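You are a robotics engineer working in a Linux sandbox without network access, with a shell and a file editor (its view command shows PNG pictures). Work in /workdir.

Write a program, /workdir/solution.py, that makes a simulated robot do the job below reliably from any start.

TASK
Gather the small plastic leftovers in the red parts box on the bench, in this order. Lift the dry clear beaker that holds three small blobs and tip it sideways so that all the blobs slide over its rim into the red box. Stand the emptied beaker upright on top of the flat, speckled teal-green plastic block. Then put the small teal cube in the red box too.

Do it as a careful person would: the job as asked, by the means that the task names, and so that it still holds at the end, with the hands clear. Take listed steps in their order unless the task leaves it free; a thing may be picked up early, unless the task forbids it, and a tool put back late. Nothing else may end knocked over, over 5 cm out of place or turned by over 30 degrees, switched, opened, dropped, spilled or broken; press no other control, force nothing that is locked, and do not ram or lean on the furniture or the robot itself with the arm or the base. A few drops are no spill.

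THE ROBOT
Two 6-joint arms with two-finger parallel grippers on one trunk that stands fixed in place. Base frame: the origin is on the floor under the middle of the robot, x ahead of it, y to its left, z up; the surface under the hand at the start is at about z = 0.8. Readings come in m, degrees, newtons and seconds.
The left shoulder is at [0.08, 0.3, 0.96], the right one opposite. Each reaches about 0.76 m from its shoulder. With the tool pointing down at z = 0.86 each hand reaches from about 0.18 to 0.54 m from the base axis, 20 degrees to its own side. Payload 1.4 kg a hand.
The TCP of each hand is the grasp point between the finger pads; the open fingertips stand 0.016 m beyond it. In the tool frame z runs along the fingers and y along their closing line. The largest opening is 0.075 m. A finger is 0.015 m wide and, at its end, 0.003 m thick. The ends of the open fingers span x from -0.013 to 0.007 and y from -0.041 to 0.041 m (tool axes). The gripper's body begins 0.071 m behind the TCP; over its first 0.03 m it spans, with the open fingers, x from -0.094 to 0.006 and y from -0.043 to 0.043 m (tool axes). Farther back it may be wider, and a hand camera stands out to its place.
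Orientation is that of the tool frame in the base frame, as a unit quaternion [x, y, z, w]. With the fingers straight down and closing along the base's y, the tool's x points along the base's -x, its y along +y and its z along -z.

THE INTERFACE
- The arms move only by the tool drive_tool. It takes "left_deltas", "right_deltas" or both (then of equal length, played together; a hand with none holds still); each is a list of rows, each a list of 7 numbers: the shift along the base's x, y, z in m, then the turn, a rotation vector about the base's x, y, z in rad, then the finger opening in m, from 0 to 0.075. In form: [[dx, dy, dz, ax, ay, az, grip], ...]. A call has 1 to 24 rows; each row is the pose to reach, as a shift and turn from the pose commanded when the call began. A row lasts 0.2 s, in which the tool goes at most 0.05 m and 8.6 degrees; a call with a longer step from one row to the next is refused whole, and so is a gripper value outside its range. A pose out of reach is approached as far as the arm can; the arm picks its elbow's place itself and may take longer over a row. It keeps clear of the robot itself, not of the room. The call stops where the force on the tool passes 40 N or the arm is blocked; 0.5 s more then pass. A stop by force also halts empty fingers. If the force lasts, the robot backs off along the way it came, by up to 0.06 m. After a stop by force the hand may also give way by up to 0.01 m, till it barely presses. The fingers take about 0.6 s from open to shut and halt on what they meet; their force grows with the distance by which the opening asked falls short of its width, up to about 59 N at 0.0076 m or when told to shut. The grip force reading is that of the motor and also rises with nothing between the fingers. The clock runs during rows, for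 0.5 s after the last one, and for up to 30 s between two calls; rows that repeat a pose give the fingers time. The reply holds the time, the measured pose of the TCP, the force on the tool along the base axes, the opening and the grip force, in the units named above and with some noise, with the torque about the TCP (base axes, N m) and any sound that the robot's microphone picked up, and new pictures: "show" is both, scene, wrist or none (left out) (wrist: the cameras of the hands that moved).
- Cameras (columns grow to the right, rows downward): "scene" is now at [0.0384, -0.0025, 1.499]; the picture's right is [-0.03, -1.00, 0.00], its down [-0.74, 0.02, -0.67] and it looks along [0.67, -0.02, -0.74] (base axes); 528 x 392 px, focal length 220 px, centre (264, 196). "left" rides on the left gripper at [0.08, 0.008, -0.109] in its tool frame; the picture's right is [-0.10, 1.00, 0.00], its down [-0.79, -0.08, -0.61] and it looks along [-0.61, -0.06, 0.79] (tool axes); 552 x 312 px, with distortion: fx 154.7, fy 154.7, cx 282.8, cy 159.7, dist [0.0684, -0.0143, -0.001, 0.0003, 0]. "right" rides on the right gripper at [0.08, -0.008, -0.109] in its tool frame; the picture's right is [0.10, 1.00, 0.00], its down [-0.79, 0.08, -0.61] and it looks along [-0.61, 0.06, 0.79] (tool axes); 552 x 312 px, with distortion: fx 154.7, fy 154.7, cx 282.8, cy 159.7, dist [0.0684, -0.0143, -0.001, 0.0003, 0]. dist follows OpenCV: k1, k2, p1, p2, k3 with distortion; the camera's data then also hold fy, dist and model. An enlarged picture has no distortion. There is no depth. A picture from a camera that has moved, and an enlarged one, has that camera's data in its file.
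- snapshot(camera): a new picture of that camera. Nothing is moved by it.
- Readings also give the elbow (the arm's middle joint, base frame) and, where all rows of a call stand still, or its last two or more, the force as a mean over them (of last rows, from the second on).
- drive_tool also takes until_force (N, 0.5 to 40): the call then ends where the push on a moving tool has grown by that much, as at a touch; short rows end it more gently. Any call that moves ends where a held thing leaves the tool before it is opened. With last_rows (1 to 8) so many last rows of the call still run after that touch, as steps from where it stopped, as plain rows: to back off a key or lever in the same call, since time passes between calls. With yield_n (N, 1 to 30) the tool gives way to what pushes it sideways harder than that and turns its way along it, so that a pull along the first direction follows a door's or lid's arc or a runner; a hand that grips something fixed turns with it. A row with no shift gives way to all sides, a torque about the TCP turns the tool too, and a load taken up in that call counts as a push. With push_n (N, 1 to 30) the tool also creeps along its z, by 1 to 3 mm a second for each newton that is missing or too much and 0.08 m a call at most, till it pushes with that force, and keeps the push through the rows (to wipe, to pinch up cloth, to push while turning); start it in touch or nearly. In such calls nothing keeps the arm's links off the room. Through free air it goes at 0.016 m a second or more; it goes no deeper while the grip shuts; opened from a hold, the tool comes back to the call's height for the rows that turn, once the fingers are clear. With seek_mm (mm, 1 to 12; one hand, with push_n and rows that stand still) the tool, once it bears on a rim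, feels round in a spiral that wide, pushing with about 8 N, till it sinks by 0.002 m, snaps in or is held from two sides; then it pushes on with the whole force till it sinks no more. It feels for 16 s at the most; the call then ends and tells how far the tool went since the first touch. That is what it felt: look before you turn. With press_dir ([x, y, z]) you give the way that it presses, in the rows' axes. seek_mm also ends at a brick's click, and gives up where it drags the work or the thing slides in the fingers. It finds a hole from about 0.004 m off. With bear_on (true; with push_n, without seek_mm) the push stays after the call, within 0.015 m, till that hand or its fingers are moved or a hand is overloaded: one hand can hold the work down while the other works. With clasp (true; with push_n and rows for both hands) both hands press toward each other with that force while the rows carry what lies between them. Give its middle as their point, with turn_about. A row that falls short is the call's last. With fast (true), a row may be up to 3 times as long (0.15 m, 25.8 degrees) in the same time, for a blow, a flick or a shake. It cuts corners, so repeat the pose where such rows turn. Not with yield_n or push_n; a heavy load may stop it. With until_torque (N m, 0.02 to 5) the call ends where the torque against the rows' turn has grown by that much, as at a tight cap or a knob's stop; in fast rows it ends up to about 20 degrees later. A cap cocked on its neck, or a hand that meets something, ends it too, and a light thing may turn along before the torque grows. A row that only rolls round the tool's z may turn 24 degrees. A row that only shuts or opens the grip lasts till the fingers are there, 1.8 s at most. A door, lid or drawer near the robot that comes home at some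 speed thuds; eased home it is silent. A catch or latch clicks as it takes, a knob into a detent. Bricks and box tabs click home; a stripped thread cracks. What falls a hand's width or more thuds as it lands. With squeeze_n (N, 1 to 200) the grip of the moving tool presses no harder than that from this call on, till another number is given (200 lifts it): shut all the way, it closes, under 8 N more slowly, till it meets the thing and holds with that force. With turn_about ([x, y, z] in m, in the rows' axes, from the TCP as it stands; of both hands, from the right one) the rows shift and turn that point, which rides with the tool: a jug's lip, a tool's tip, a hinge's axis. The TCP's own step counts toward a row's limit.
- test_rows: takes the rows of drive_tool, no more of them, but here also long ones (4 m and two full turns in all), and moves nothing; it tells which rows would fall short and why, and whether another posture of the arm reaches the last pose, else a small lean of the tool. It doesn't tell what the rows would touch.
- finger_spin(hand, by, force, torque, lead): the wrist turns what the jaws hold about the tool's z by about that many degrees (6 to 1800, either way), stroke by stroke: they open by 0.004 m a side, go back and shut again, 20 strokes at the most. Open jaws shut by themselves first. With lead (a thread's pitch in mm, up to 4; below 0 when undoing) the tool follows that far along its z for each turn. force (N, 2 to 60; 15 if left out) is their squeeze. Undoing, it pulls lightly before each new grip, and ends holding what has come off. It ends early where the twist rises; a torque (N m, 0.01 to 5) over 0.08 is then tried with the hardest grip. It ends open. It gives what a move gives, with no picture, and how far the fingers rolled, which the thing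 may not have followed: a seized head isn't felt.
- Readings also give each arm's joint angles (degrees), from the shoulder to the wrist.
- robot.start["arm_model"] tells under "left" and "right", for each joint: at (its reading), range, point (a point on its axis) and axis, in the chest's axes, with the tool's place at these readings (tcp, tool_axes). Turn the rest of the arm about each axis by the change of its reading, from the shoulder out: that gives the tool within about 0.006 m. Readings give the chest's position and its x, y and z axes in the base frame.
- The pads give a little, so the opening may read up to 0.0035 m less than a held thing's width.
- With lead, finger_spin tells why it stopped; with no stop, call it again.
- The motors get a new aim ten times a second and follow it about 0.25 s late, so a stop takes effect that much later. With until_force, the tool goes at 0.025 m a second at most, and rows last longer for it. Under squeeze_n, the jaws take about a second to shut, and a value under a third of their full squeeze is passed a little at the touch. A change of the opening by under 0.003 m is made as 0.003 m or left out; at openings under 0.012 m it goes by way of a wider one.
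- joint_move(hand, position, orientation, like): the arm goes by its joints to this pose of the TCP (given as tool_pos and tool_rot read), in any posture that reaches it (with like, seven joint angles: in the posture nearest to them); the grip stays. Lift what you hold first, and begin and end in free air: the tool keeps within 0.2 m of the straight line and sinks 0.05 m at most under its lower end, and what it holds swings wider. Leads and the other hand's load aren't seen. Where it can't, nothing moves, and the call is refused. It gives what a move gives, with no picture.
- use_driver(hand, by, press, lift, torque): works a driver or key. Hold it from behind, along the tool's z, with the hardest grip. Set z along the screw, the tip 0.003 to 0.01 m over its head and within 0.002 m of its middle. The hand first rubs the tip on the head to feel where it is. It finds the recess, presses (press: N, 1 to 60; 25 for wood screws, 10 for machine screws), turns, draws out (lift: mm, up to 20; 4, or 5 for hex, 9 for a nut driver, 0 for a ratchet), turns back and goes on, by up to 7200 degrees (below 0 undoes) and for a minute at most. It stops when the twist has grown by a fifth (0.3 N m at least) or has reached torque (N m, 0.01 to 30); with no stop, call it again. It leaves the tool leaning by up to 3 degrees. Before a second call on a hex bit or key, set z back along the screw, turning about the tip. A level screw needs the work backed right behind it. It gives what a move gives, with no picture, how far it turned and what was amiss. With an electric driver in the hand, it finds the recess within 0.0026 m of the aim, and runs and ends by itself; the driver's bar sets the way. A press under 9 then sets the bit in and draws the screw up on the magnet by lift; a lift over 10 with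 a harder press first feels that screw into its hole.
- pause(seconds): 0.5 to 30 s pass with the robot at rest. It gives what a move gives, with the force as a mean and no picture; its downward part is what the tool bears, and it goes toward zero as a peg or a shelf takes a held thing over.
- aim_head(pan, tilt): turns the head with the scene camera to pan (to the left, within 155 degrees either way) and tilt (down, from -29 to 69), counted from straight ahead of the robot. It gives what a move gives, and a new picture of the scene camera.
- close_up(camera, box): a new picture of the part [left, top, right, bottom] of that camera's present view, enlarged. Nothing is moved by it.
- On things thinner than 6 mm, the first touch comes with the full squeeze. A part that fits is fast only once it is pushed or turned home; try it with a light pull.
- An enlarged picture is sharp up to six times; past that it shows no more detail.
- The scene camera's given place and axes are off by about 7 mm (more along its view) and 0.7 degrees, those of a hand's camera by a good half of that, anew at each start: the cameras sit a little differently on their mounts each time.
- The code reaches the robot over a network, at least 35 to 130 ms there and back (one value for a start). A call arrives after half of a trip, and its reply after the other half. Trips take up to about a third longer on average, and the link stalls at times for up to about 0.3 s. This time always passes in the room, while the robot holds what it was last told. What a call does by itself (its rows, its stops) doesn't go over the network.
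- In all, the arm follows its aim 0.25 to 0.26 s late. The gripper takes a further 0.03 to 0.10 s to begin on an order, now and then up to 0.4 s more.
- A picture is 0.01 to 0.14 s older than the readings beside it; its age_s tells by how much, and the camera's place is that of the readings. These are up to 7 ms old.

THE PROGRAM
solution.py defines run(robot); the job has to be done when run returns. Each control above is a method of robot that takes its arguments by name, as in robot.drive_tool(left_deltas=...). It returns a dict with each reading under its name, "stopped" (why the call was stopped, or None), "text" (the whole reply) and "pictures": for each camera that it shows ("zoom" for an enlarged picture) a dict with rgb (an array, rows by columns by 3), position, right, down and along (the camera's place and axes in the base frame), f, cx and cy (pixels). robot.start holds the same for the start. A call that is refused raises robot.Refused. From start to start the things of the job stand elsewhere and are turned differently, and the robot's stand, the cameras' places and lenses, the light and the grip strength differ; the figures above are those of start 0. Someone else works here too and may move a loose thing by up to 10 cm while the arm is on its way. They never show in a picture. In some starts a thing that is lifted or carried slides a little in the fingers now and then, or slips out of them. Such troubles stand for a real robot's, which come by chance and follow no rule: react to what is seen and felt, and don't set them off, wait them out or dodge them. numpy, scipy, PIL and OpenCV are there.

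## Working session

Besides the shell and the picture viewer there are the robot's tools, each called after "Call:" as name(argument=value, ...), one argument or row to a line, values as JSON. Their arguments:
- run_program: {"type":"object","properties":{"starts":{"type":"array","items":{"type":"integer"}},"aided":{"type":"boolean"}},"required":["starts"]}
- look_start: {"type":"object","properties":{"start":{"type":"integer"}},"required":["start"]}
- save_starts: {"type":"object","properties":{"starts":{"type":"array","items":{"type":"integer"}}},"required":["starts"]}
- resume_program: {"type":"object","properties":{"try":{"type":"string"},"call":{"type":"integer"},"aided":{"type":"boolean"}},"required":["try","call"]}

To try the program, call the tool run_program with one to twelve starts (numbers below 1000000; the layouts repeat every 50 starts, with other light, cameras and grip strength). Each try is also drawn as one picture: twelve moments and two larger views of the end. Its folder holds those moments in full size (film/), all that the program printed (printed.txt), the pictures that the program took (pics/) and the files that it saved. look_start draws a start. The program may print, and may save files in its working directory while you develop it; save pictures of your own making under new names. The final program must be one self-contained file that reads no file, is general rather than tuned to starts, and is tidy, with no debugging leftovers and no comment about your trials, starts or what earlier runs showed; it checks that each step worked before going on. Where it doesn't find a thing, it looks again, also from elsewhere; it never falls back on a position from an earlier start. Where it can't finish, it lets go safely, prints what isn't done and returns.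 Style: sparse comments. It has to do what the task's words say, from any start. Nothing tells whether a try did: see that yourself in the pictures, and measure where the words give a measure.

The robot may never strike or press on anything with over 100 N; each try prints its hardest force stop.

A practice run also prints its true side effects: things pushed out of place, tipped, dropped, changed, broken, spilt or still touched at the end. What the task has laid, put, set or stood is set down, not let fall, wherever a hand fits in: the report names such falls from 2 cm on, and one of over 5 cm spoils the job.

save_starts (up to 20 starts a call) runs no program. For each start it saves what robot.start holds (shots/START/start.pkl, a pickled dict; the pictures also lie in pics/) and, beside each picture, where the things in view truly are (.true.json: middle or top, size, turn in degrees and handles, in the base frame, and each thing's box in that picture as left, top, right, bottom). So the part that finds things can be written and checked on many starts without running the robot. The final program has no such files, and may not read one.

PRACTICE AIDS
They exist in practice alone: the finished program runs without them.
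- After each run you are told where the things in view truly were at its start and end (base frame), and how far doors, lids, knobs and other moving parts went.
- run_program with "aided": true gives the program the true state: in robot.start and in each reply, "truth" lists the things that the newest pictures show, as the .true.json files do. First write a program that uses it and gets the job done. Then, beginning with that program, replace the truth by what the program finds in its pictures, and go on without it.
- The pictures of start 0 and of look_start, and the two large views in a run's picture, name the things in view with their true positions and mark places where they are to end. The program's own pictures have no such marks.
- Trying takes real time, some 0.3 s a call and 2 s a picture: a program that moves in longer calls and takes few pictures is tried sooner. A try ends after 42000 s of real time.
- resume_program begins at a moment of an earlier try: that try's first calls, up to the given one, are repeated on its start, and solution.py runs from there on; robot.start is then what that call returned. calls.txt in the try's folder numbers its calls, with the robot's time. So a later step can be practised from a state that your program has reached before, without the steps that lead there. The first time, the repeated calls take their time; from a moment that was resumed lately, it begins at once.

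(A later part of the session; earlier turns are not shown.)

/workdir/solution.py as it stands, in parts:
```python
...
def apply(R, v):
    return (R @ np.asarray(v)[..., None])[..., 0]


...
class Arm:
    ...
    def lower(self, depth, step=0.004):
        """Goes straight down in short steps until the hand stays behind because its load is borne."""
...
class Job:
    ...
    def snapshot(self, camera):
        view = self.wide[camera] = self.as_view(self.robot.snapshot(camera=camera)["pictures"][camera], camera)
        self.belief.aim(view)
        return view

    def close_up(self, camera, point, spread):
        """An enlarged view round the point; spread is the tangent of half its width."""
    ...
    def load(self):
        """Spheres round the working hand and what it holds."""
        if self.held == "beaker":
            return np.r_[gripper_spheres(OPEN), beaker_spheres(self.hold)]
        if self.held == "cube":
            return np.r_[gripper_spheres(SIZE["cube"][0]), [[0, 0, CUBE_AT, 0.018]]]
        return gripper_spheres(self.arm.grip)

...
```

View /workdir/v/b1.png

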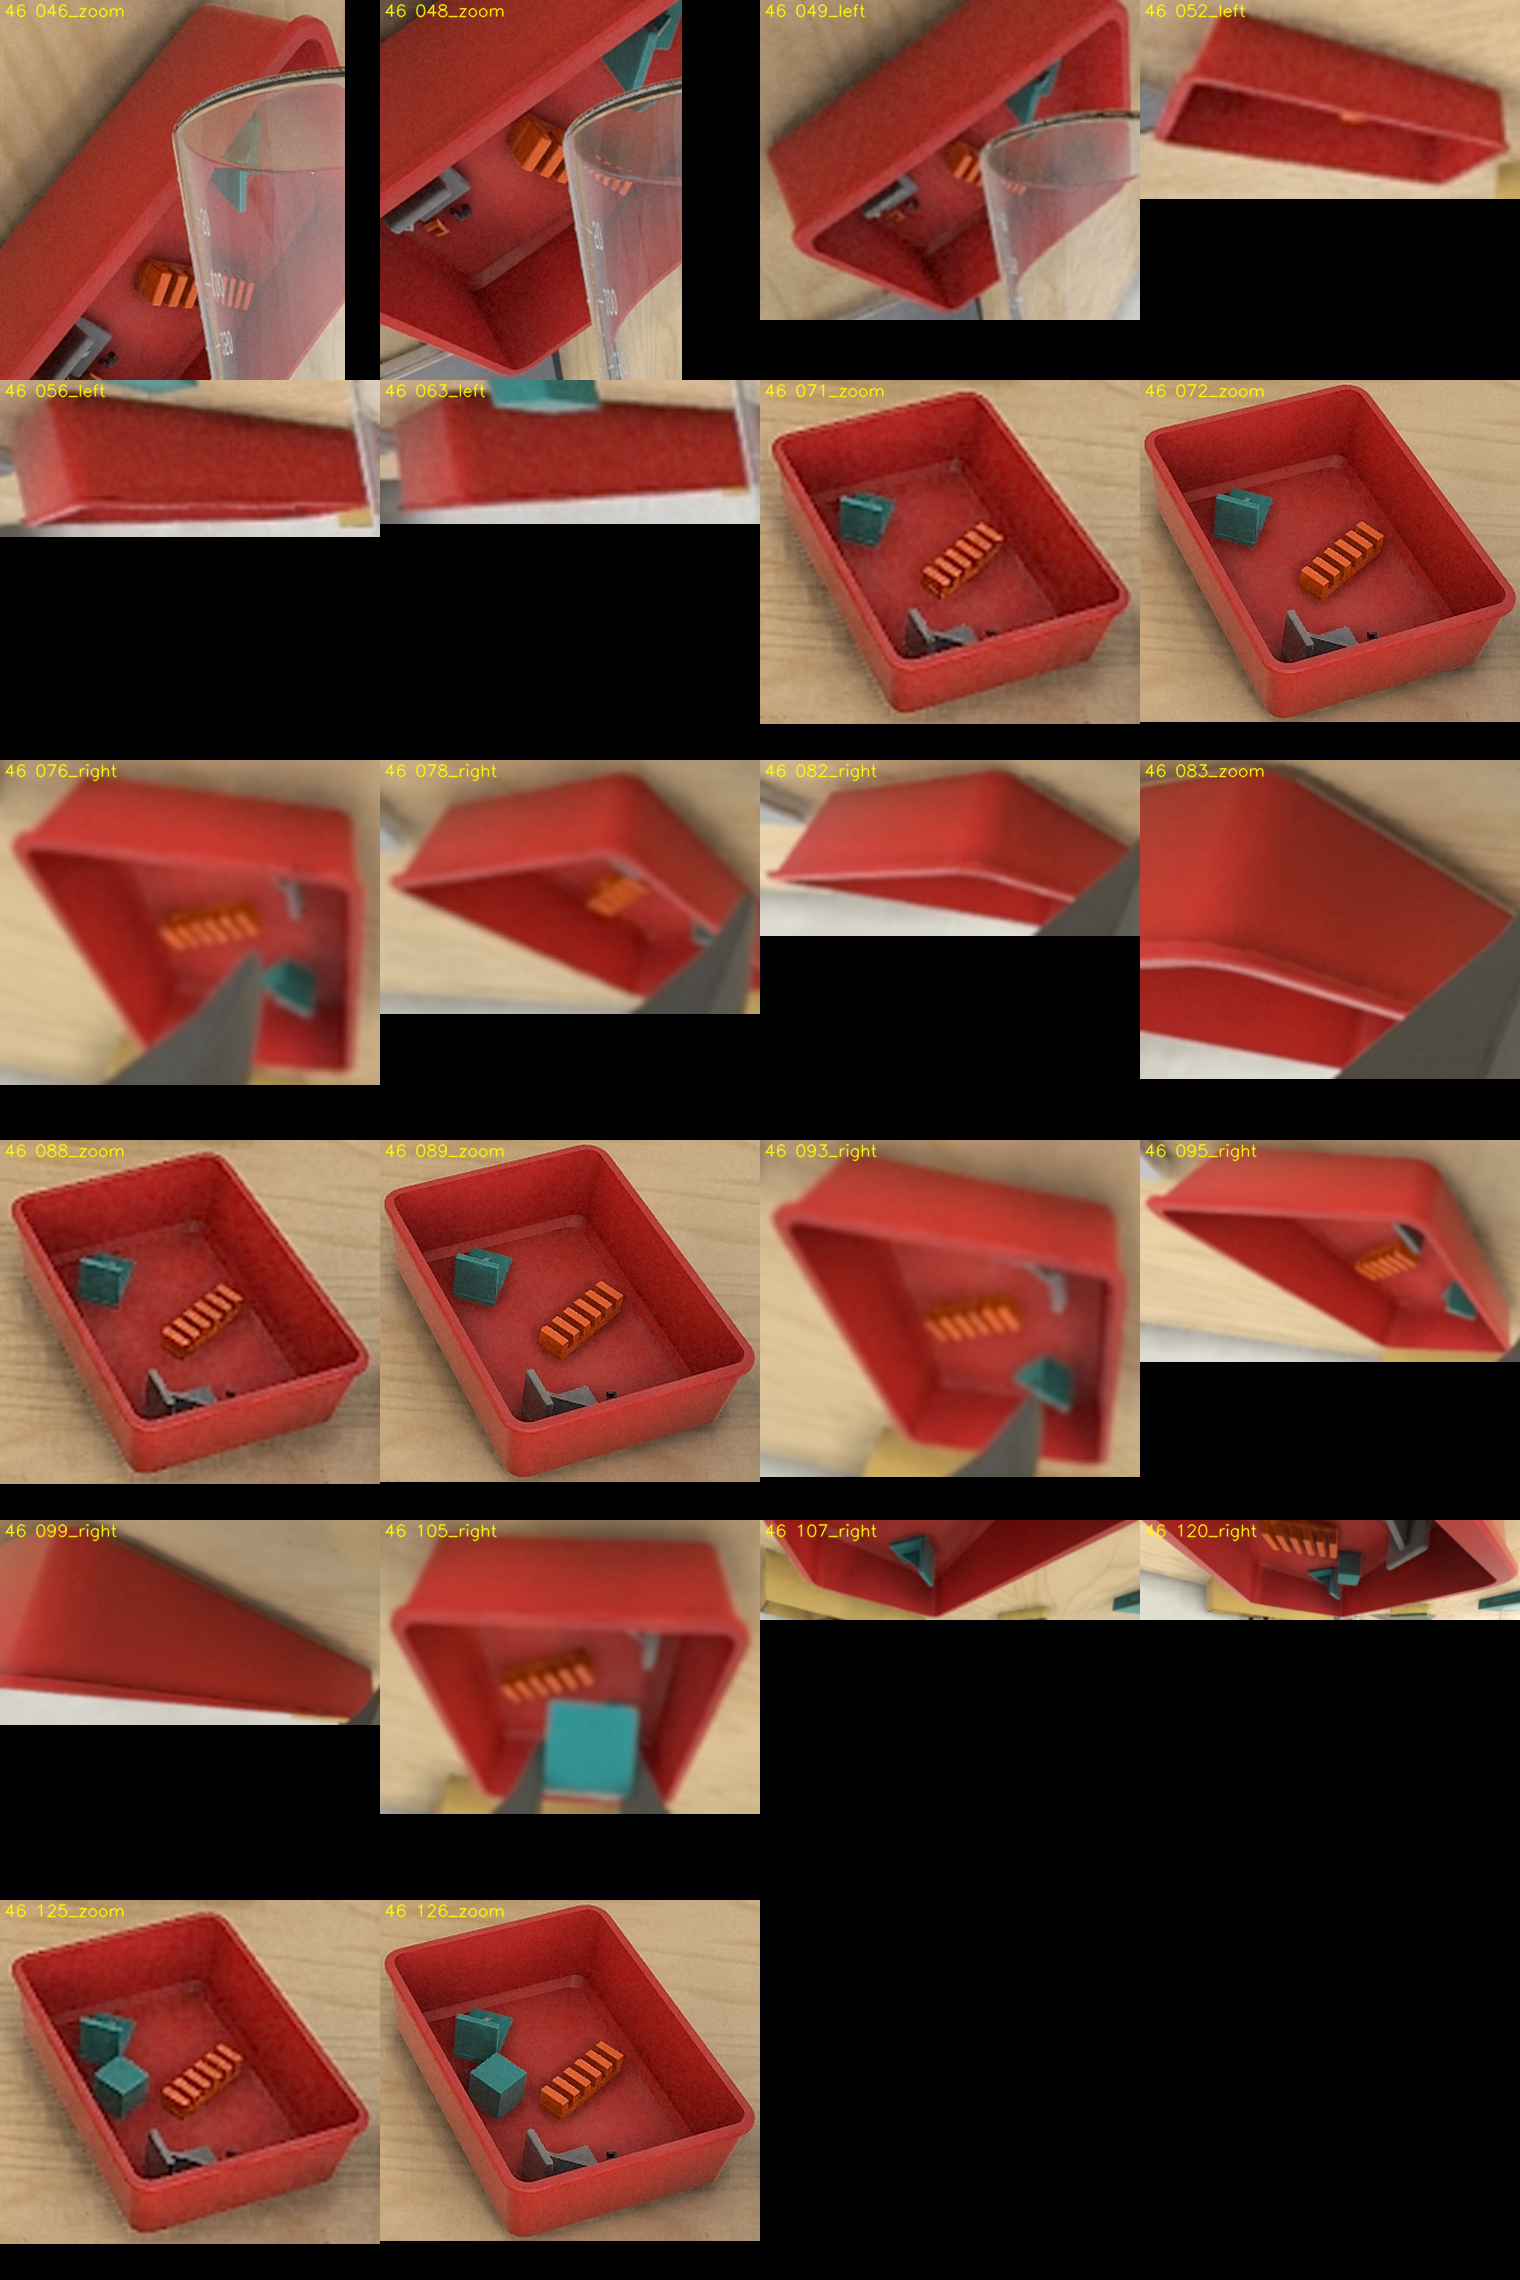

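View /workdir/v/b2.png

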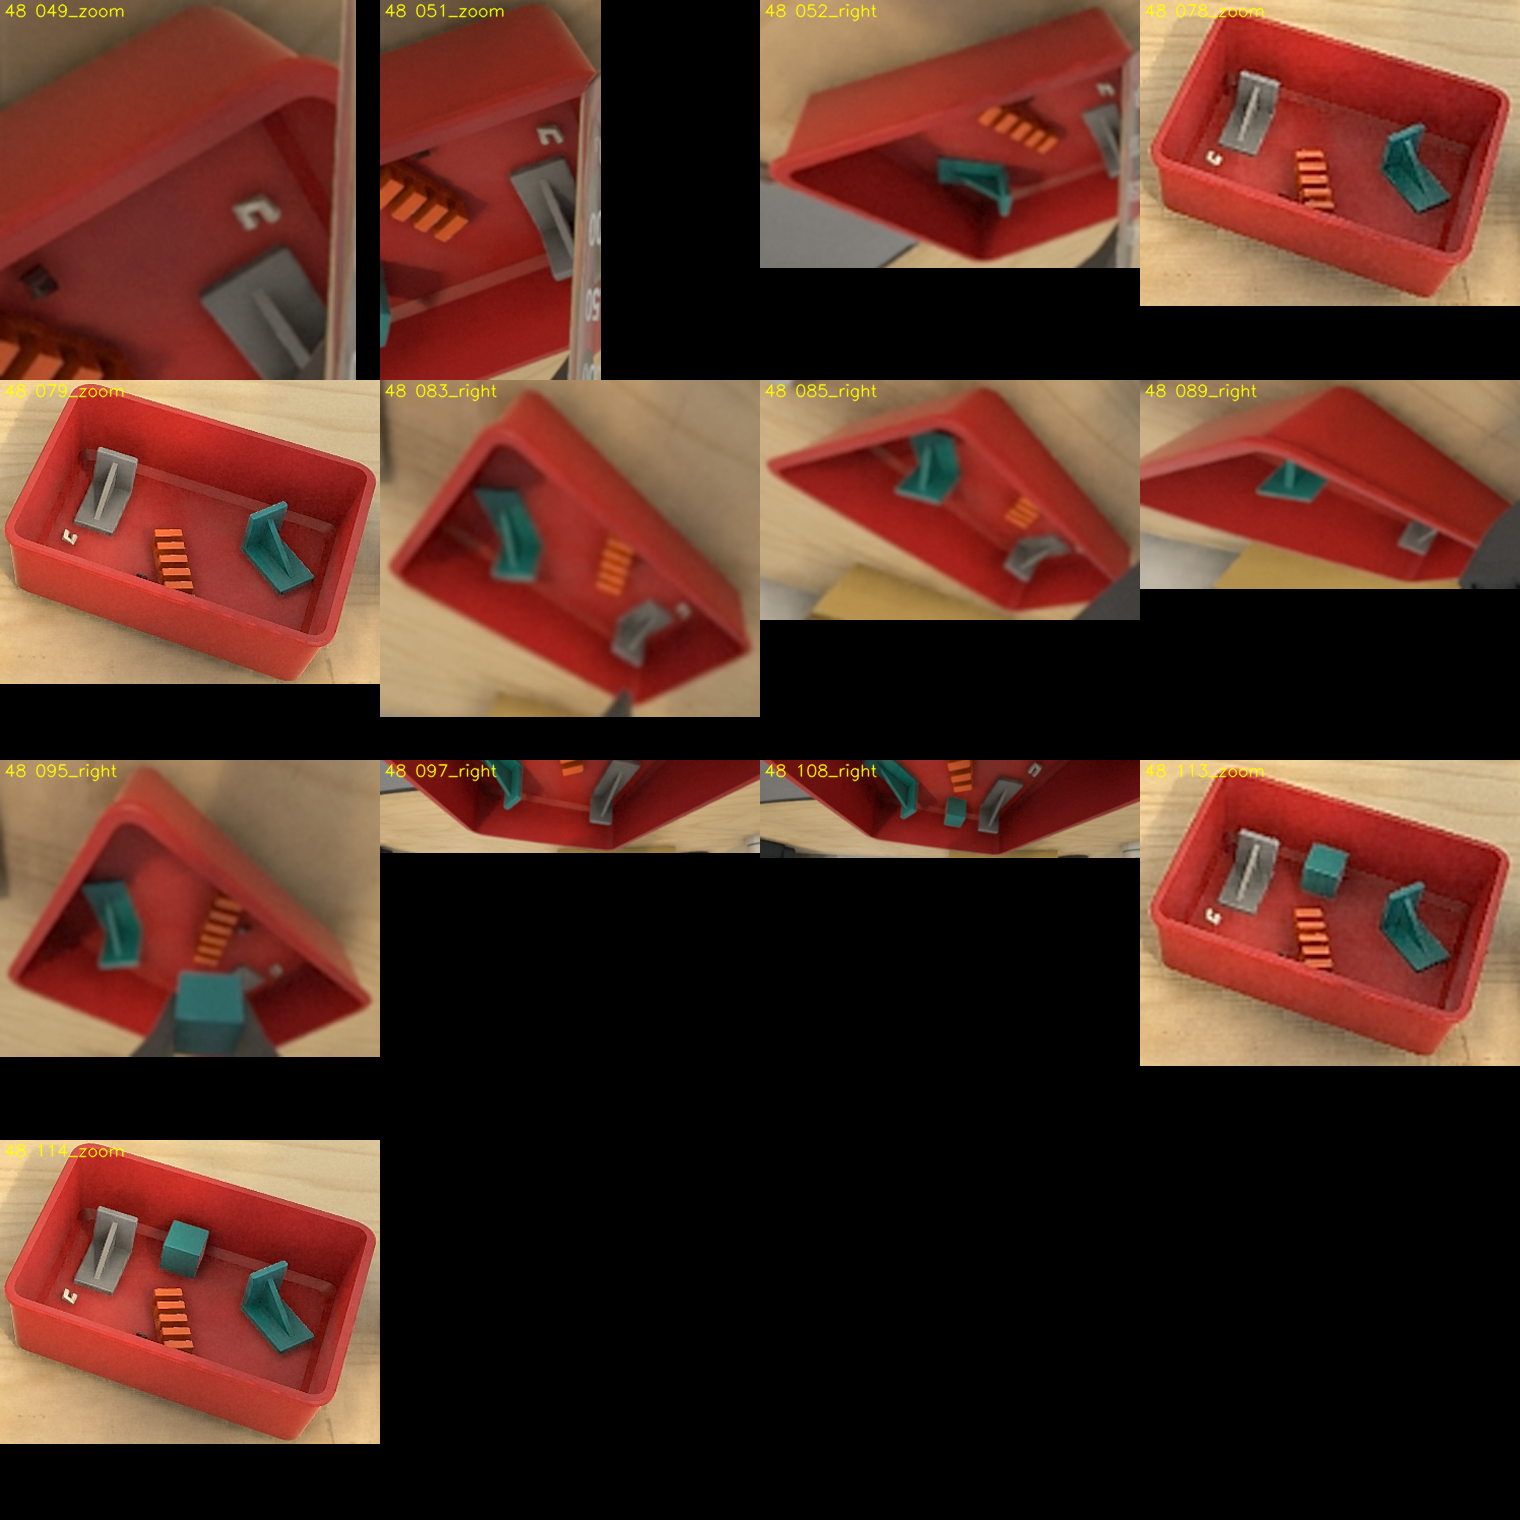

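View /workdir/v/b3.png

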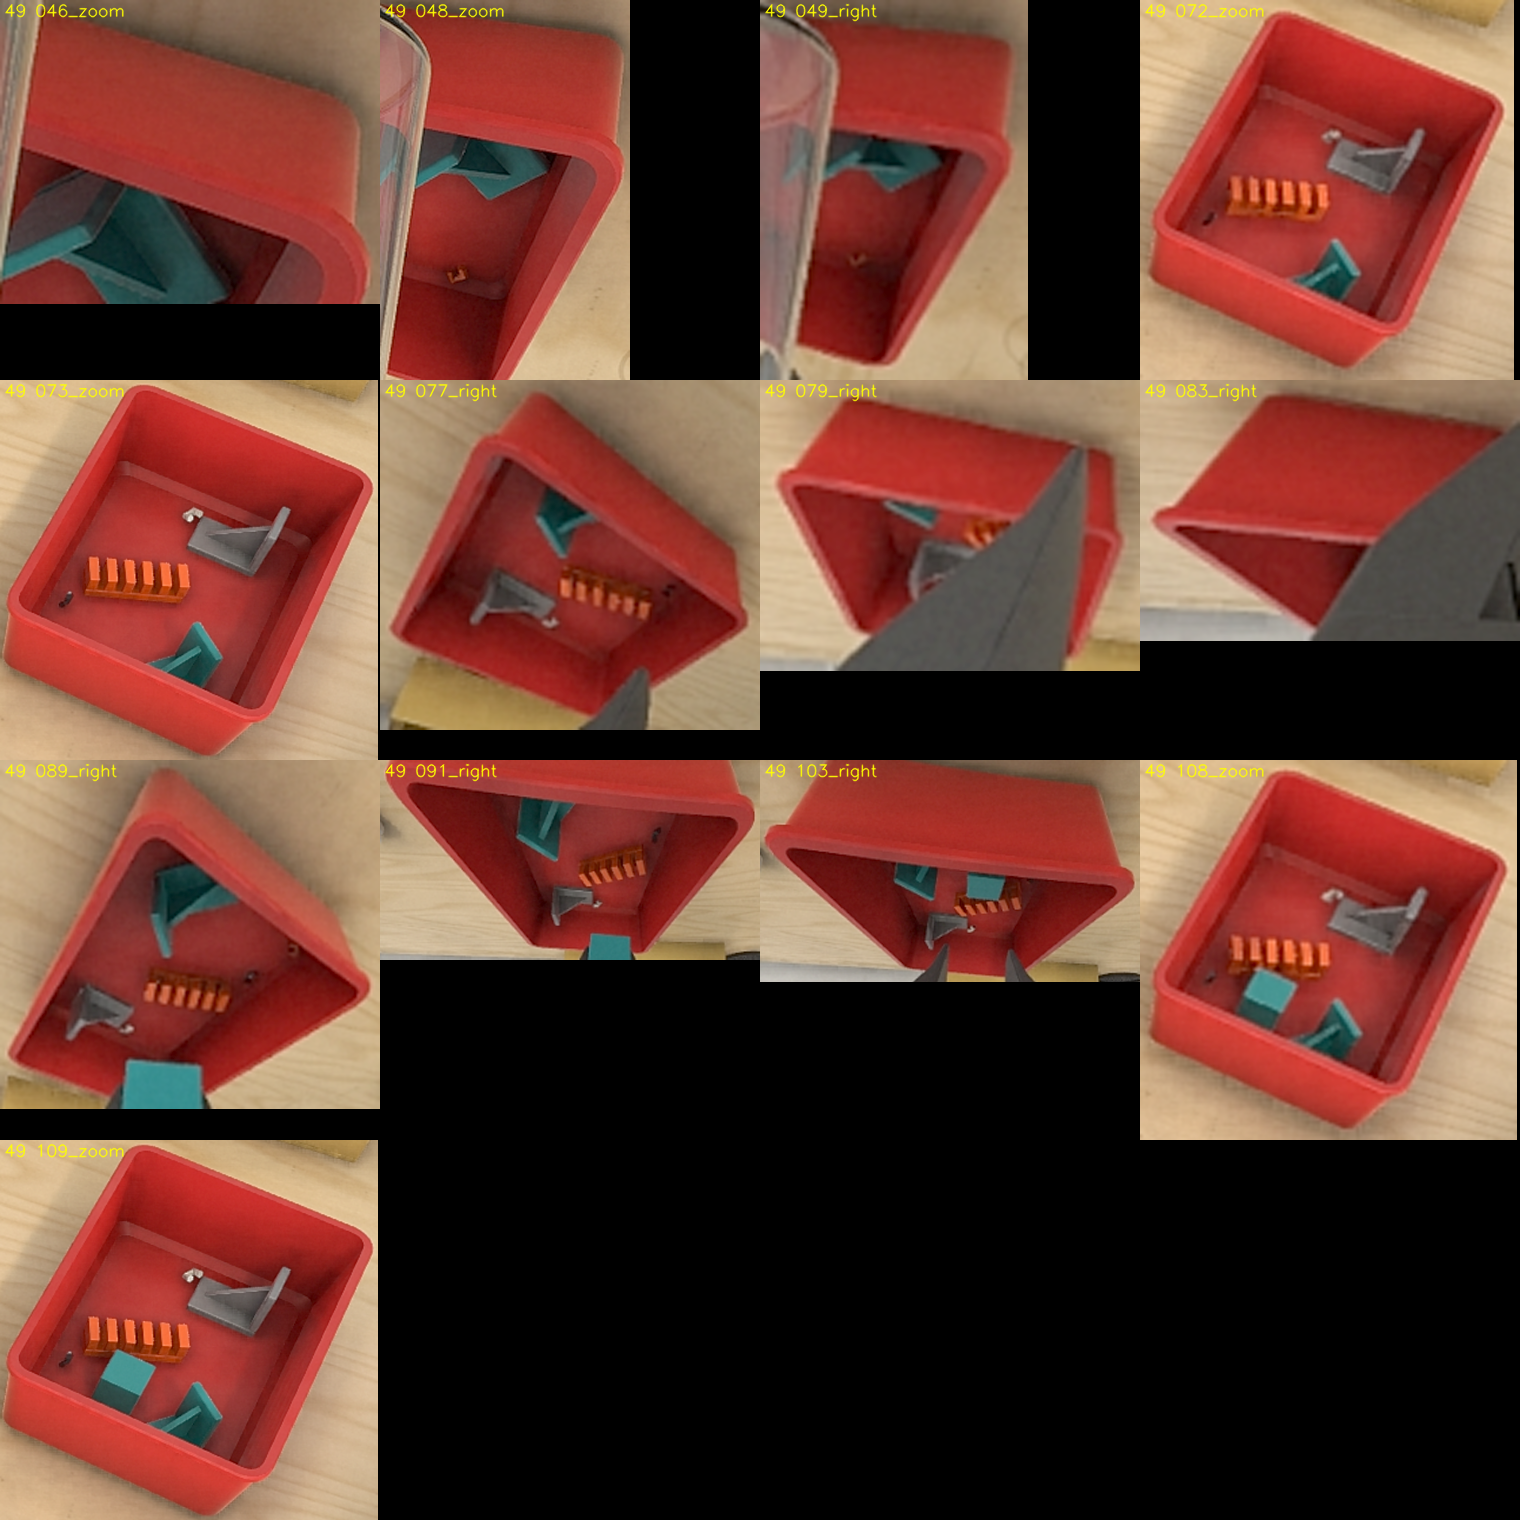

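```bash
cd /workdir; cat > inspect_end.py <<'E'
import numpy as np
from scipy.spatial.transform import Rotation as Ro

def go(robot, r, p, R):
    p0 = np.array(r['right_tool_pos']); R0 = Ro.from_quat(r['right_tool_rot'])
    d = np.array(p) - p0; w = (R * R0.inv()).as_rotvec()
    n = int(max(np.linalg.norm(d) / 0.03, np.degrees(np.linalg.norm(w)) / 6, 2)) + 1
    k = -(-n // 22)
    m = -(-n // k)
    for j in range(k):
        rows = [list(d / k * (i + 1) / m) + list(w / k * (i + 1) / m) + [0.075] for i in range(m)]
        r = robot.drive_tool(right_deltas=[[float(v) for v in x] for x in rows + rows[-1:]])
    return r

def tell(tag, r):
    for t in r.get('truth') or []:
        s = str(t)
        if 'blob' in s.lower() or 'red' in str(t.get('name', '')).lower():
            print(tag, s[:230])

def run(robot):
    r = robot.snapshot(camera='scene')
    tell('scene', r)
    box = [t for t in r['truth'] if 'red' in str(t.get('name', '')).lower() and 'box' in str(t.get('name', '')).lower()][0]
    c = np.array(box.get('middle') or box.get('top'))
    r = robot.pause(seconds=0.5)
    p = np.array(r['right_tool_pos']); p[2] = max(p[2], 1.02)
    r = go(robot, r, p, Ro.from_quat(r['right_tool_rot']))
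    down = Ro.from_quat([0, 1, 0, 0])
    for yaw, tilt in ((0, 25), (60, 25), (-60, 25)):
        R = Ro.from_euler('z', yaw, degrees=True) * Ro.from_euler('y', tilt, degrees=True) * down
        p = np.array([c[0], c[1], 1.09]) - R.apply([0.08, -0.008, -0.109])
        r = go(robot, r, p, R)
        print('want', p.round(3), 'got', r['right_tool_pos'], r['stopped'])
        s = robot.snapshot(camera='right')
        tell('hand', s)
        pic = s['pictures']['right']
        v = np.array([c[0], c[1], 0.81]) - np.array(pic['position'])
        z = v @ np.array(pic['along'])
        u = pic['cx'] + pic['f'] * (v @ np.array(pic['right'])) / z
        w = pic['cy'] + pic['f'] * (v @ np.array(pic['down'])) / z
        s = robot.close_up(camera='right', box=[int(max(0, u - 85)), int(max(0, w - 70)), int(u + 85), int(w + 70)])
        tell('zoom', s)
E
cp inspect_end.py solution.py; ls shots | head -3; f=$(ls shots/*/pics/*scene*.true.json | head -1); python -c "
import json,sys
d=json.load(open('$f'))
for t in (d if isinstance(d,list) else d.get('things',d)): print(str(t)[:200])
" | head -20
```

```text
0
1
10
{'name': 'lab beaker', 'centre': [0.48, 0.078, 0.847], 'size': [0.075, 0.071, 0.095], 'yaw': 28.0, 'tilt': 0, 'foot_top_z': [0.8, 0.895], 'box': [226, 216, 249, 247]}
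{'name': 'red parts box', 'centre': [0.564, -0.099, 0.83], 'size': [0.15, 0.2, 0.06], 'yaw': 88.0, 'tilt': 0, 'foot_top_z': [0.8, 0.86], 'box': [265, 190, 310, 239]}
{'name': 'printed block', 'centre': [0.425, 0.205, 0.811], 'size': [0.1, 0.07, 0.022], 'yaw': -90.0, 'tilt': 0, 'foot_top_z': [0.8, 0.822], 'box': [185, 242, 218, 265]}
{'name': 'test cube', 'centre': [0.409, -0.16, 0.812], 'size': [0.025, 0.025, 0.025], 'yaw': 172.0, 'tilt': 0, 'foot_top_z': [0.8, 0.825], 'box': [304, 247, 312, 258]}
{'name': 'laptop lid', 'centre': [0.454, -0.436, 0.813], 'handles': [[0.345, -0.436, 0.813]], 'moves': 'turns', 'axis': [0.0, 1.0, 0.0], 'pivot': [0.562, -0.436, 0.812], 'now': -0.0, 'shut_open': [0.0
{'name': 'laptop', 'centre': [0.454, -0.436, 0.805], 'size': [0.31, 0.218, 0.01], 'yaw': -90.0, 'tilt': 0, 'foot_top_z': [0.8, 0.81], 'box': [332, 218, 424, 270]}
{'name': 'sponge', 'centre': [0.56, 0.18, 0.816], 'corners': [[0.605, 0.15, 0.829], [0.605, 0.21, 0.803], [0.515, 0.21, 0.803], [0.515, 0.15, 0.803]], 'top_z': 0.832, 'box': [203, 208, 223, 233]}
{'name': 'printed bracket', 'centre': [0.503, -0.117, 0.821], 'size': [0.044, 0.028, 0.036], 'yaw': 138.0, 'tilt': 0, 'foot_top_z': [0.803, 0.839], 'box': [287, 221, 299, 231]}
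{'name': 'used print sheet', 'centre': [0.618, 0.375, 0.801], 'size': [0.245, 0.234, 0.002], 'yaw': -90.0, 'tilt': 0, 'foot_top_z': [0.8, 0.802], 'box': [129, 191, 202, 237]}
{'name': 'cable comb', 'centre': [0.565, -0.079, 0.811], 'size': [0.06, 0.018, 0.016], 'yaw': 113.0, 'tilt': 0, 'foot_top_z': [0.803, 0.819], 'box': [272, 213, 288, 223]}
{'name': 'printed bracket', 'centre': [0.623, -0.121, 0.821], 'size': [0.044, 0.028, 0.036], 'yaw': 88.0, 'tilt': 0, 'foot_top_z': [0.803, 0.839], 'box': [284, 199, 296, 210]}
{'name': 'printed pot', 'centre': [0.655, 0.54, 0.822], 'size': [0.054, 0.054, 0.045], 'yaw': -90.0, 'tilt': 0, 'foot_top_z': [0.8, 0.845]}
{'name': 'glue stick', 'centre': [0.76, 0.2, 0.848], 'size': [0.025, 0.024, 0.097], 'yaw': -90.0, 'tilt': 0, 'foot_top_z': [0.8, 0.897], 'box': [208, 169, 218, 189]}
{'name': 'beaker of water', 'centre': [0.8, 0.285, 0.847], 'size': [0.075, 0.071, 0.095], 'yaw': -90.0, 'tilt': 0, 'foot_top_z': [0.8, 0.895], 'box': [184, 161, 205, 187]}
```

```bash
cd /workdir; sed -i "s/box.get('middle') or box.get('top')/box['centre']/" inspect_end.py; cp inspect_end.py solution.py; python -m py_compile solution.py && echo ok
```

```text
ok
```

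Call:
resume_program(
  try="038_start44",
  call=87,
  aided=true,
)

```text
start 44: the program ran to its end; ended at 181 s after 12 calls; force stops 0; side effects: none; picture: runs/039_start44/film.png
truly, at the start (base frame, m): lab beaker middle [0.599, 0.065, 0.847], turned 174.0 degrees; red parts box middle [0.55, -0.081, 0.83], turned 95.0 degrees; printed block middle [0.487, 0.216, 0.811], turned -82.0 degrees; test cube middle [0.391, -0.04, 0.812], turned 170.0 degrees; laptop lid middle [0.554, -0.386, 0.813], turned to -0.0 degrees (shut 0.0, open 125.0); laptop middle [0.554, -0.386, 0.805], turned -90.0 degrees; printed bracket middle [0.492, -0.106, 0.821], turned 145.0 degrees; sponge middle [0.66, 0.23, 0.816]; cable comb middle [0.548, -0.061, 0.811], turned 120.0 degrees; printed bracket middle [0.611, -0.096, 0.821], turned 95.0 degrees; used print sheet middle [0.718, 0.425, 0.801], turned -90.0 degrees
truly, at the end (base frame, m): lab beaker middle [0.492, 0.221, 0.869], turned -143.0 degrees; red parts box middle [0.55, -0.081, 0.83], turned 95.0 degrees; purge blob middle [0.495, -0.029, 0.805], turned 11.0 degrees; purge blob middle [0.511, -0.037, 0.805], turned 101.0 degrees; printed block middle [0.487, 0.216, 0.811], turned -81.0 degrees; test cube middle [0.514, -0.058, 0.818], turned -171.0 degrees; laptop lid middle [0.554, -0.386, 0.813], turned to -0.0 degrees (shut 0.0, open 125.0); printed bracket middle [0.492, -0.106, 0.821], turned 145.0 degrees; laptop middle [0.554, -0.386, 0.805], turned -90.0 degrees; cable comb middle [0.548, -0.061, 0.811], turned 119.0 degrees; printed bracket middle [0.611, -0.096, 0.821], turned 95.0 degrees
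truly, parts that move: laptop lid turns from 0 (shut) to 125 (open) degrees: -0 at the start, -0 to -0 on the way, -0 at the end; pliers handle turns from 0 (shut) to 28 (open) degrees: 0 at the start, 0 to 0 on the way, 0 at the end
oot_top_z': [0.8, 0.86]}
hand {'name': 'purge blob', 'centre': [0.495, -0.029, 0.805], 'size': [0.013, 0.011, 0.005], 'yaw': 11.0, 'tilt': 180, 'foot_top_z': [0.803, 0.808]}
zoom {'name': 'red parts box', 'centre': [0.55, -0.081, 0.83], 'size': [0.15, 0.2, 0.06], 'yaw': 95.0, 'tilt': 0, 'foot_top_z': [0.8, 0.86]}
zoom {'name': 'purge blob', 'centre': [0.495, -0.029, 0.805], 'size': [0.013, 0.011, 0.005], 'yaw': 11.0, 'tilt': 180, 'foot_top_z': [0.803, 0.808]}
zoom {'name': 'purge blob', 'centre': [0.511, -0.037, 0.805], 'size': [0.013, 0.011, 0.005], 'yaw': 101.0, 'tilt': 180, 'foot_top_z': [0.803, 0.808]}
want [ 0.556 -0.054  0.957] got [0.4314, -0.2743, 1.0256] None
hand {'name': 'red parts box', 'centre': [0.55, -0.081, 0.83], 'size': [0.15, 0.2, 0.06], 'yaw': 95.0, 'tilt': 0, 'foot_top_z': [0.8, 0.86]}
hand {'name': 'purge blob', 'centre': [0.495, -0.029, 0.805], 'size': [0.013, 0.011, 0.005], 'yaw': 11.0, 'tilt': 180, 'foot_top_z': [0.803, 0.808]}
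hand {'name': 'purge blob', 'centre': [0.511, -0.037, 0.805], 'size': [0.013, 0.011, 0.005], 'yaw': 101.0, 'tilt': 180, 'foot_top_z': [0.803, 0.808]}
zoom {'name': 'red parts box', 'centre': [0.55, -0.081, 0.83], 'size': [0.15, 0.2, 0.06], 'yaw': 95.0, 'tilt': 0, 'foot_top_z': [0.8, 0.86]}
zoom {'name': 'purge blob', 'centre': [0.495, -0.029, 0.805], 'size': [0.013, 0.011, 0.005], 'yaw': 11.0, 'tilt': 180, 'foot_top_z': [0.803, 0.808]}
zoom {'name': 'purge blob', 'centre': [0.511, -0.037, 0.805], 'size': [0.013, 0.011, 0.005], 'yaw': 101.0, 'tilt': 180, 'foot_top_z': [0.803, 0.808]}
want [ 0.57  -0.1    0.957] got [0.4322, -0.2724, 1.0234] None
hand {'name': 'red parts box', 'centre': [0.55, -0.081, 0.83], 'size': [0.15, 0.2, 0.06], 'yaw': 95.0, 'tilt': 0, 'foot_top_z': [0.8, 0.86]}
hand {'name': 'purge blob', 'centre': [0.495, -0.029, 0.805], 'size': [0.013, 0.011, 0.005], 'yaw': 11.0, 'tilt': 180, 'foot_top_z': [0.803, 0.808]}
hand {'name': 'purge blob', 'centre': [0.511, -0.037, 0.805], 'size': [0.013, 0.011, 0.005], 'yaw': 101.0, 'tilt': 180, 'foot_top_z': [0.803, 0.808]}
zoom {'name': 'red parts box', 'centre': [0.55, -0.081, 0.83], 'size': [0.15, 0.2, 0.06], 'yaw': 95.0, 'tilt': 0, 'foot_top_z': [0.8, 0.86]}
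zoom {'name': 'purge blob', 'centre': [0.495, -0.029, 0.805], 'size': [0.013, 0.011, 0.005], 'yaw': 11.0, 'tilt': 180, 'foot_top_z': [0.803, 0.808]}
zoom {'name': 'purge blob', 'centre': [0.511, -0.037, 0.805], 'size': [0.013, 0.011, 0.005], 'yaw': 101.0, 'tilt': 180, 'foot_top_z': [0.803, 0.808]}
```

```bash
cd /workdir; cat > inspect_end.py <<'E'
import numpy as np
from scipy.spatial.transform import Rotation as Ro

def run(robot):
    seen = {}
    def tell(r):
        for t in r.get('truth') or []:
            if 'blob' in t['name']:
                seen[tuple(t['centre'])] = 1
    r = robot.snapshot(camera='scene')
    c = np.array([t for t in r['truth'] if t['name'] == 'red parts box'][0]['centre'])
    down = Ro.from_quat([0, 1, 0, 0])
    done = 0
    for shift in ((0.0, 0.0), (-0.04, 0.03), (-0.04, -0.03)):
        ok = False
        for az in (0, 30, 60, -30, 90):
            for lean, roll in ((38, 180), (38, 150), (38, -150), (25, 120), (25, -120), (15, 90), (15, -90)):
                R = Ro.from_euler('z', az, degrees=True) * Ro.from_euler('y', -lean, degrees=True) * down * Ro.from_euler('z', roll, degrees=True)
                p = np.array([c[0] + shift[0], c[1] + shift[1], 1.12]) - R.apply([0.08, -0.008, -0.109])
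                try:
                    r = robot.joint_move(hand='right', position=[float(v) for v in p], orientation=[float(v) for v in R.as_quat()])
                except robot.Refused:
                    continue
                ok = True
                break
            if ok:
                break
        print('pose', ok, az, lean, roll, r.get('right_tool_pos'))
        if not ok:
            continue
        s = robot.snapshot(camera='right'); tell(s)
        pic = s['pictures']['right']
        v = np.array([c[0], c[1], 0.81]) - np.array(pic['position'])
        z = v @ np.array(pic['along'])
        u = pic['cx'] + pic['f'] * (v @ np.array(pic['right'])) / z
        w = pic['cy'] + pic['f'] * (v @ np.array(pic['down'])) / z
        s = robot.close_up(camera='right', box=[int(max(0, u - 70)), int(max(0, w - 60)), int(u + 70), int(w + 60)]); tell(s)
        if len(seen) == 3:
            break
    print('box', c, 'blobs', list(seen))
E
cp inspect_end.py solution.py; python -m py_compile solution.py && echo ok
```

```text
ok
```

Call:
resume_program(
  try="038_start44",
  call=87,
  aided=true,
)

```text
start 44: the program ran to its end; ended at 177 s after 14 calls; force stops 0; side effects: none; picture: runs/040_start44/film.png
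truly, at the start (base frame, m): lab beaker middle [0.599, 0.065, 0.847], turned 174.0 degrees; red parts box middle [0.55, -0.081, 0.83], turned 95.0 degrees; printed block middle [0.487, 0.216, 0.811], turned -82.0 degrees; test cube middle [0.391, -0.04, 0.812], turned 170.0 degrees; laptop lid middle [0.554, -0.386, 0.813], turned to -0.0 degrees (shut 0.0, open 125.0); laptop middle [0.554, -0.386, 0.805], turned -90.0 degrees; printed bracket middle [0.492, -0.106, 0.821], turned 145.0 degrees; sponge middle [0.66, 0.23, 0.816]; cable comb middle [0.548, -0.061, 0.811], turned 120.0 degrees; printed bracket middle [0.611, -0.096, 0.821], turned 95.0 degrees; used print sheet middle [0.718, 0.425, 0.801], turned -90.0 degrees
truly, at the end (base frame, m): lab beaker middle [0.492, 0.221, 0.869], turned -143.0 degrees; red parts box middle [0.55, -0.081, 0.83], turned 95.0 degrees; purge blob middle [0.466, -0.074, 0.805], turned 84.0 degrees; purge blob middle [0.495, -0.029, 0.805], turned 11.0 degrees; purge blob middle [0.511, -0.037, 0.805], turned 101.0 degrees; printed block middle [0.487, 0.216, 0.811], turned -81.0 degrees; test cube middle [0.514, -0.058, 0.818], turned -171.0 degrees; printed bracket middle [0.611, -0.096, 0.821], turned 95.0 degrees; cable comb middle [0.548, -0.061, 0.811], turned 119.0 degrees; printed bracket middle [0.492, -0.106, 0.821], turned 145.0 degrees; laptop lid middle [0.554, -0.386, 0.813], turned to -0.0 degrees (shut 0.0, open 125.0); laptop middle [0.554, -0.386, 0.805], turned -90.0 degrees; small pliers middle [0.917, -0.041, 0.86], turned -90.0 degrees; pliers handle middle [0.917, -0.019, 0.876], turned to 0.0 degrees (shut 0.0, open 28.0); coiled usb lead middle [0.973, -0.069, 0.866], turned 1.0 degrees; sponge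 middle [0.66, 0.23, 0.816]
truly, parts that move: laptop lid turns from 0 (shut) to 125 (open) degrees: -0 at the start, -0 to -0 on the way, -0 at the end; pliers handle turns from 0 (shut) to 28 (open) degrees: 0 at the start, 0 to 0 on the way, 0 at the end
pose True 30 25 120 [0.5999, -0.1362, 1.0091]
box [ 0.55  -0.081  0.83 ] blobs [(0.466, -0.074, 0.805), (0.495, -0.029, 0.805), (0.511, -0.037, 0.805)]
```

Call:
resume_program(
  try="038_start46",
  call=102,
  aided=true,
)

```text
start 46: the program ran to its end; ended at 188 s after 106 calls; force stops 0; side effects: none; picture: runs/041_start46/film.png
truly, at the start (base frame, m): lab beaker middle [0.744, 0.084, 0.847], turned -17.0 degrees; red parts box middle [0.682, -0.096, 0.83], turned -67.0 degrees; printed block middle [0.469, 0.201, 0.811], turned -134.0 degrees; test cube middle [0.523, 0.043, 0.812], turned -91.0 degrees; laptop lid middle [0.554, -0.386, 0.813], turned to -0.0 degrees (shut 0.0, open 125.0); laptop middle [0.554, -0.386, 0.805], turned -90.0 degrees; sponge middle [0.66, 0.23, 0.816]; printed bracket middle [0.619, -0.101, 0.821], turned -67.0 degrees; cable comb middle [0.69, -0.114, 0.811], turned -42.0 degrees; used print sheet middle [0.718, 0.425, 0.801], turned -90.0 degrees; printed bracket middle [0.729, -0.054, 0.821], turned -17.0 degrees
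truly, at the end (base frame, m): lab beaker middle [0.465, 0.201, 0.869], turned -11.0 degrees; red parts box middle [0.682, -0.096, 0.83], turned -67.0 degrees; printed block middle [0.469, 0.201, 0.811], turned -134.0 degrees; test cube middle [0.678, -0.061, 0.815], turned -42.0 degrees; laptop lid middle [0.554, -0.386, 0.813], turned to -0.0 degrees (shut 0.0, open 125.0); laptop middle [0.554, -0.386, 0.805], turned -90.0 degrees
truly, parts that move: laptop lid turns from 0 (shut) to 125 (open) degrees: -0 at the start, -0 to -0 on the way, -0 at the end; pliers handle turns from 0 (shut) to 28 (open) degrees: 0 at the start, 0 to 0 on the way, 0 at the end
pose False 90 15 -90 None
pose False 90 15 -90 None
pose False 90 15 -90 None
box [ 0.682 -0.096  0.83 ] blobs []
```

Call:
resume_program(
  try="038_start48",
  call=92,
  aided=true,
)

```text
start 48: the program ran to its end; ended at 175 s after 49 calls; force stops 0; side effects: none; picture: runs/042_start48/film.png
truly, at the start (base frame, m): lab beaker middle [0.58, 0.085, 0.847], turned -18.0 degrees; red parts box middle [0.6, -0.146, 0.83], turned 159.0 degrees; printed block middle [0.412, 0.133, 0.811], turned 135.0 degrees; test cube middle [0.367, -0.101, 0.812], turned 136.0 degrees; laptop lid middle [0.504, -0.436, 0.813], turned to -0.0 degrees (shut 0.0, open 125.0); laptop middle [0.504, -0.436, 0.805], turned -90.0 degrees; printed bracket middle [0.598, -0.209, 0.821], turned -151.0 degrees; sponge middle [0.61, 0.18, 0.816]; cable comb middle [0.581, -0.139, 0.811], turned -176.0 degrees; used print sheet middle [0.668, 0.375, 0.801], turned -90.0 degrees; printed bracket middle [0.64, -0.097, 0.821], turned 159.0 degrees; printed pot middle [0.705, 0.54, 0.822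], turned -90.0 degrees; glue stick middle [0.81, 0.2, 0.848], turned -90.0 degrees
truly, at the end (base frame, m): lab beaker middle [0.409, 0.135, 0.869], turned 3.0 degrees; red parts box middle [0.6, -0.146, 0.83], turned 159.0 degrees; purge blob middle [0.564, -0.121, 0.805], turned 53.0 degrees; purge blob middle [0.612, -0.073, 0.805], turned -162.0 degrees; purge blob middle [0.578, -0.117, 0.808], turned -167.0 degrees; printed block middle [0.412, 0.133, 0.811], turned 135.0 degrees; test cube middle [0.649, -0.151, 0.815], turned 69.0 degrees; printed bracket middle [0.598, -0.209, 0.821], turned -151.0 degrees; cable comb middle [0.581, -0.139, 0.811], turned -176.0 degrees; printed bracket middle [0.64, -0.097, 0.821], turned 159.0 degrees; small pliers middle [0.867, -0.091, 0.86], turned -90.0 degrees; pliers handle middle [0.867, -0.069, 0.876], turned to 0.0 degrees (shut 0.0, open 28.0); coiled usb lead middle [0.923, -0.119, 0.866], turned 1.0 degrees; laptop lid middle [0.504, -0.436, 0.813], turned to -0.0 degrees (shut 0.0, open 125.0); laptop middle [0.504, -0.436, 0.805], turned -90.0 degrees; plywood caddy middle [0.923, -0.05, 0.833], turned -90.0 degrees
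truly, parts that move: laptop lid turns from 0 (shut) to 125 (open) degrees: -0 at the start, -0 to -0 on the way, -0 at the end; pliers handle turns from 0 (shut) to 28 (open) degrees: 0 at the start, 0 to 0 on the way, 0 at the end
pose False 90 15 -90 None
pose True 30 25 120 [0.6071, -0.1725, 1.0072]
box [ 0.6   -0.146  0.83 ] blobs [(0.564, -0.121, 0.805), (0.612, -0.073, 0.805), (0.578, -0.117, 0.808)]
```

```bash
cd /workdir; sed -i 's/for shift in .*/for shift in ((-0.06, 0.0), (-0.08, -0.04), (-0.08, 0.04)):/; s/for az in .*/for az in (30, 0, 60):/; s/for lean, roll in .*/for lean, roll in ((45, 120), (45, -120), (60, 120), (60, -120), (45, 100), (35, 90), (35, -90), (75, 120)):/; s/1.12\]/1.08]/' inspect_end.py; cp inspect_end.py solution.py; python -m py_compile solution.py && echo ok
```

```text
ok
```

Call:
resume_program(
  try="038_start46",
  call=102,
  aided=true,
)

```text
start 46: the program ran to its end; ended at 181 s after 4 calls; force stops 0; side effects: none; picture: runs/043_start46/film.png
truly, at the start (base frame, m): lab beaker middle [0.744, 0.084, 0.847], turned -17.0 degrees; red parts box middle [0.682, -0.096, 0.83], turned -67.0 degrees; printed block middle [0.469, 0.201, 0.811], turned -134.0 degrees; test cube middle [0.523, 0.043, 0.812], turned -91.0 degrees; laptop lid middle [0.554, -0.386, 0.813], turned to -0.0 degrees (shut 0.0, open 125.0); laptop middle [0.554, -0.386, 0.805], turned -90.0 degrees; sponge middle [0.66, 0.23, 0.816]; printed bracket middle [0.619, -0.101, 0.821], turned -67.0 degrees; cable comb middle [0.69, -0.114, 0.811], turned -42.0 degrees; used print sheet middle [0.718, 0.425, 0.801], turned -90.0 degrees; printed bracket middle [0.729, -0.054, 0.821], turned -17.0 degrees
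truly, at the end (base frame, m): lab beaker middle [0.465, 0.201, 0.869], turned -11.0 degrees; red parts box middle [0.682, -0.096, 0.83], turned -67.0 degrees; purge blob middle [0.619, -0.135, 0.805], turned -19.0 degrees; purge blob middle [0.607, -0.124, 0.805], turned -61.0 degrees; purge blob middle [0.633, -0.13, 0.805], turned -41.0 degrees; printed block middle [0.469, 0.201, 0.811], turned -134.0 degrees; test cube middle [0.678, -0.061, 0.815], turned -42.0 degrees; cable comb middle [0.69, -0.114, 0.811], turned -42.0 degrees; printed bracket middle [0.73, -0.054, 0.821], turned -17.0 degrees; printed bracket middle [0.62, -0.101, 0.821], turned -67.0 degrees; small pliers middle [0.917, -0.041, 0.86], turned -90.0 degrees; pliers handle middle [0.917, -0.019, 0.876], turned to 0.0 degrees (shut 0.0, open 28.0); coiled usb lead middle [0.973, -0.069, 0.866], turned 1.0 degrees; plywood caddy middle [0.973, 0.0, 0.833], turned -90.0 degrees; laptop lid middle [0.554, -0.386, 0.813], turned to -0.0 degrees (shut 0.0, open 125.0); laptop middle [0.554, -0.386, 0.805], turned -90.0 degrees
truly, parts that move: laptop lid turns from 0 (shut) to 125 (open) degrees: -0 at the start, -0 to -0 on the way, -0 at the end; pliers handle turns from 0 (shut) to 28 (open) degrees: 0 at the start, 0 to 0 on the way, 0 at the end
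pose True 30 45 120 [0.7052, -0.1317, 0.9876]
box [ 0.682 -0.096  0.83 ] blobs [(0.619, -0.135, 0.805), (0.607, -0.124, 0.805), (0.633, -0.13, 0.805)]
```

```bash
cd /workdir; cp final_a.py solution.py; md5sum solution.py runs/038_start4*/solution.py | cut -c1-32 | sort | uniq -c
```

```text
     11 4c5fd7fcc9574bb309459a12861657e4
```

```bash
cd /workdir; cmp solution.py runs/038_start49/solution.py && echo identical; python -m py_compile solution.py && wc -l solution.py; grep -nE "open\(|pickle|truth|imwrite|\.save\(|np\.load" solution.py; for s in 40 41 42 43 44 45 46 47 48 49; do echo "$s: $(cat runs/038_start$s/printed.txt | tr '\n' '|' | cut -c1-160)"; done
```

```text
identical
1607 solution.py
40: 
41: 
42: 
43: 
44: 
45: 
46: Setback: the cube is not where it was|
47: 
48: 
49: 
```

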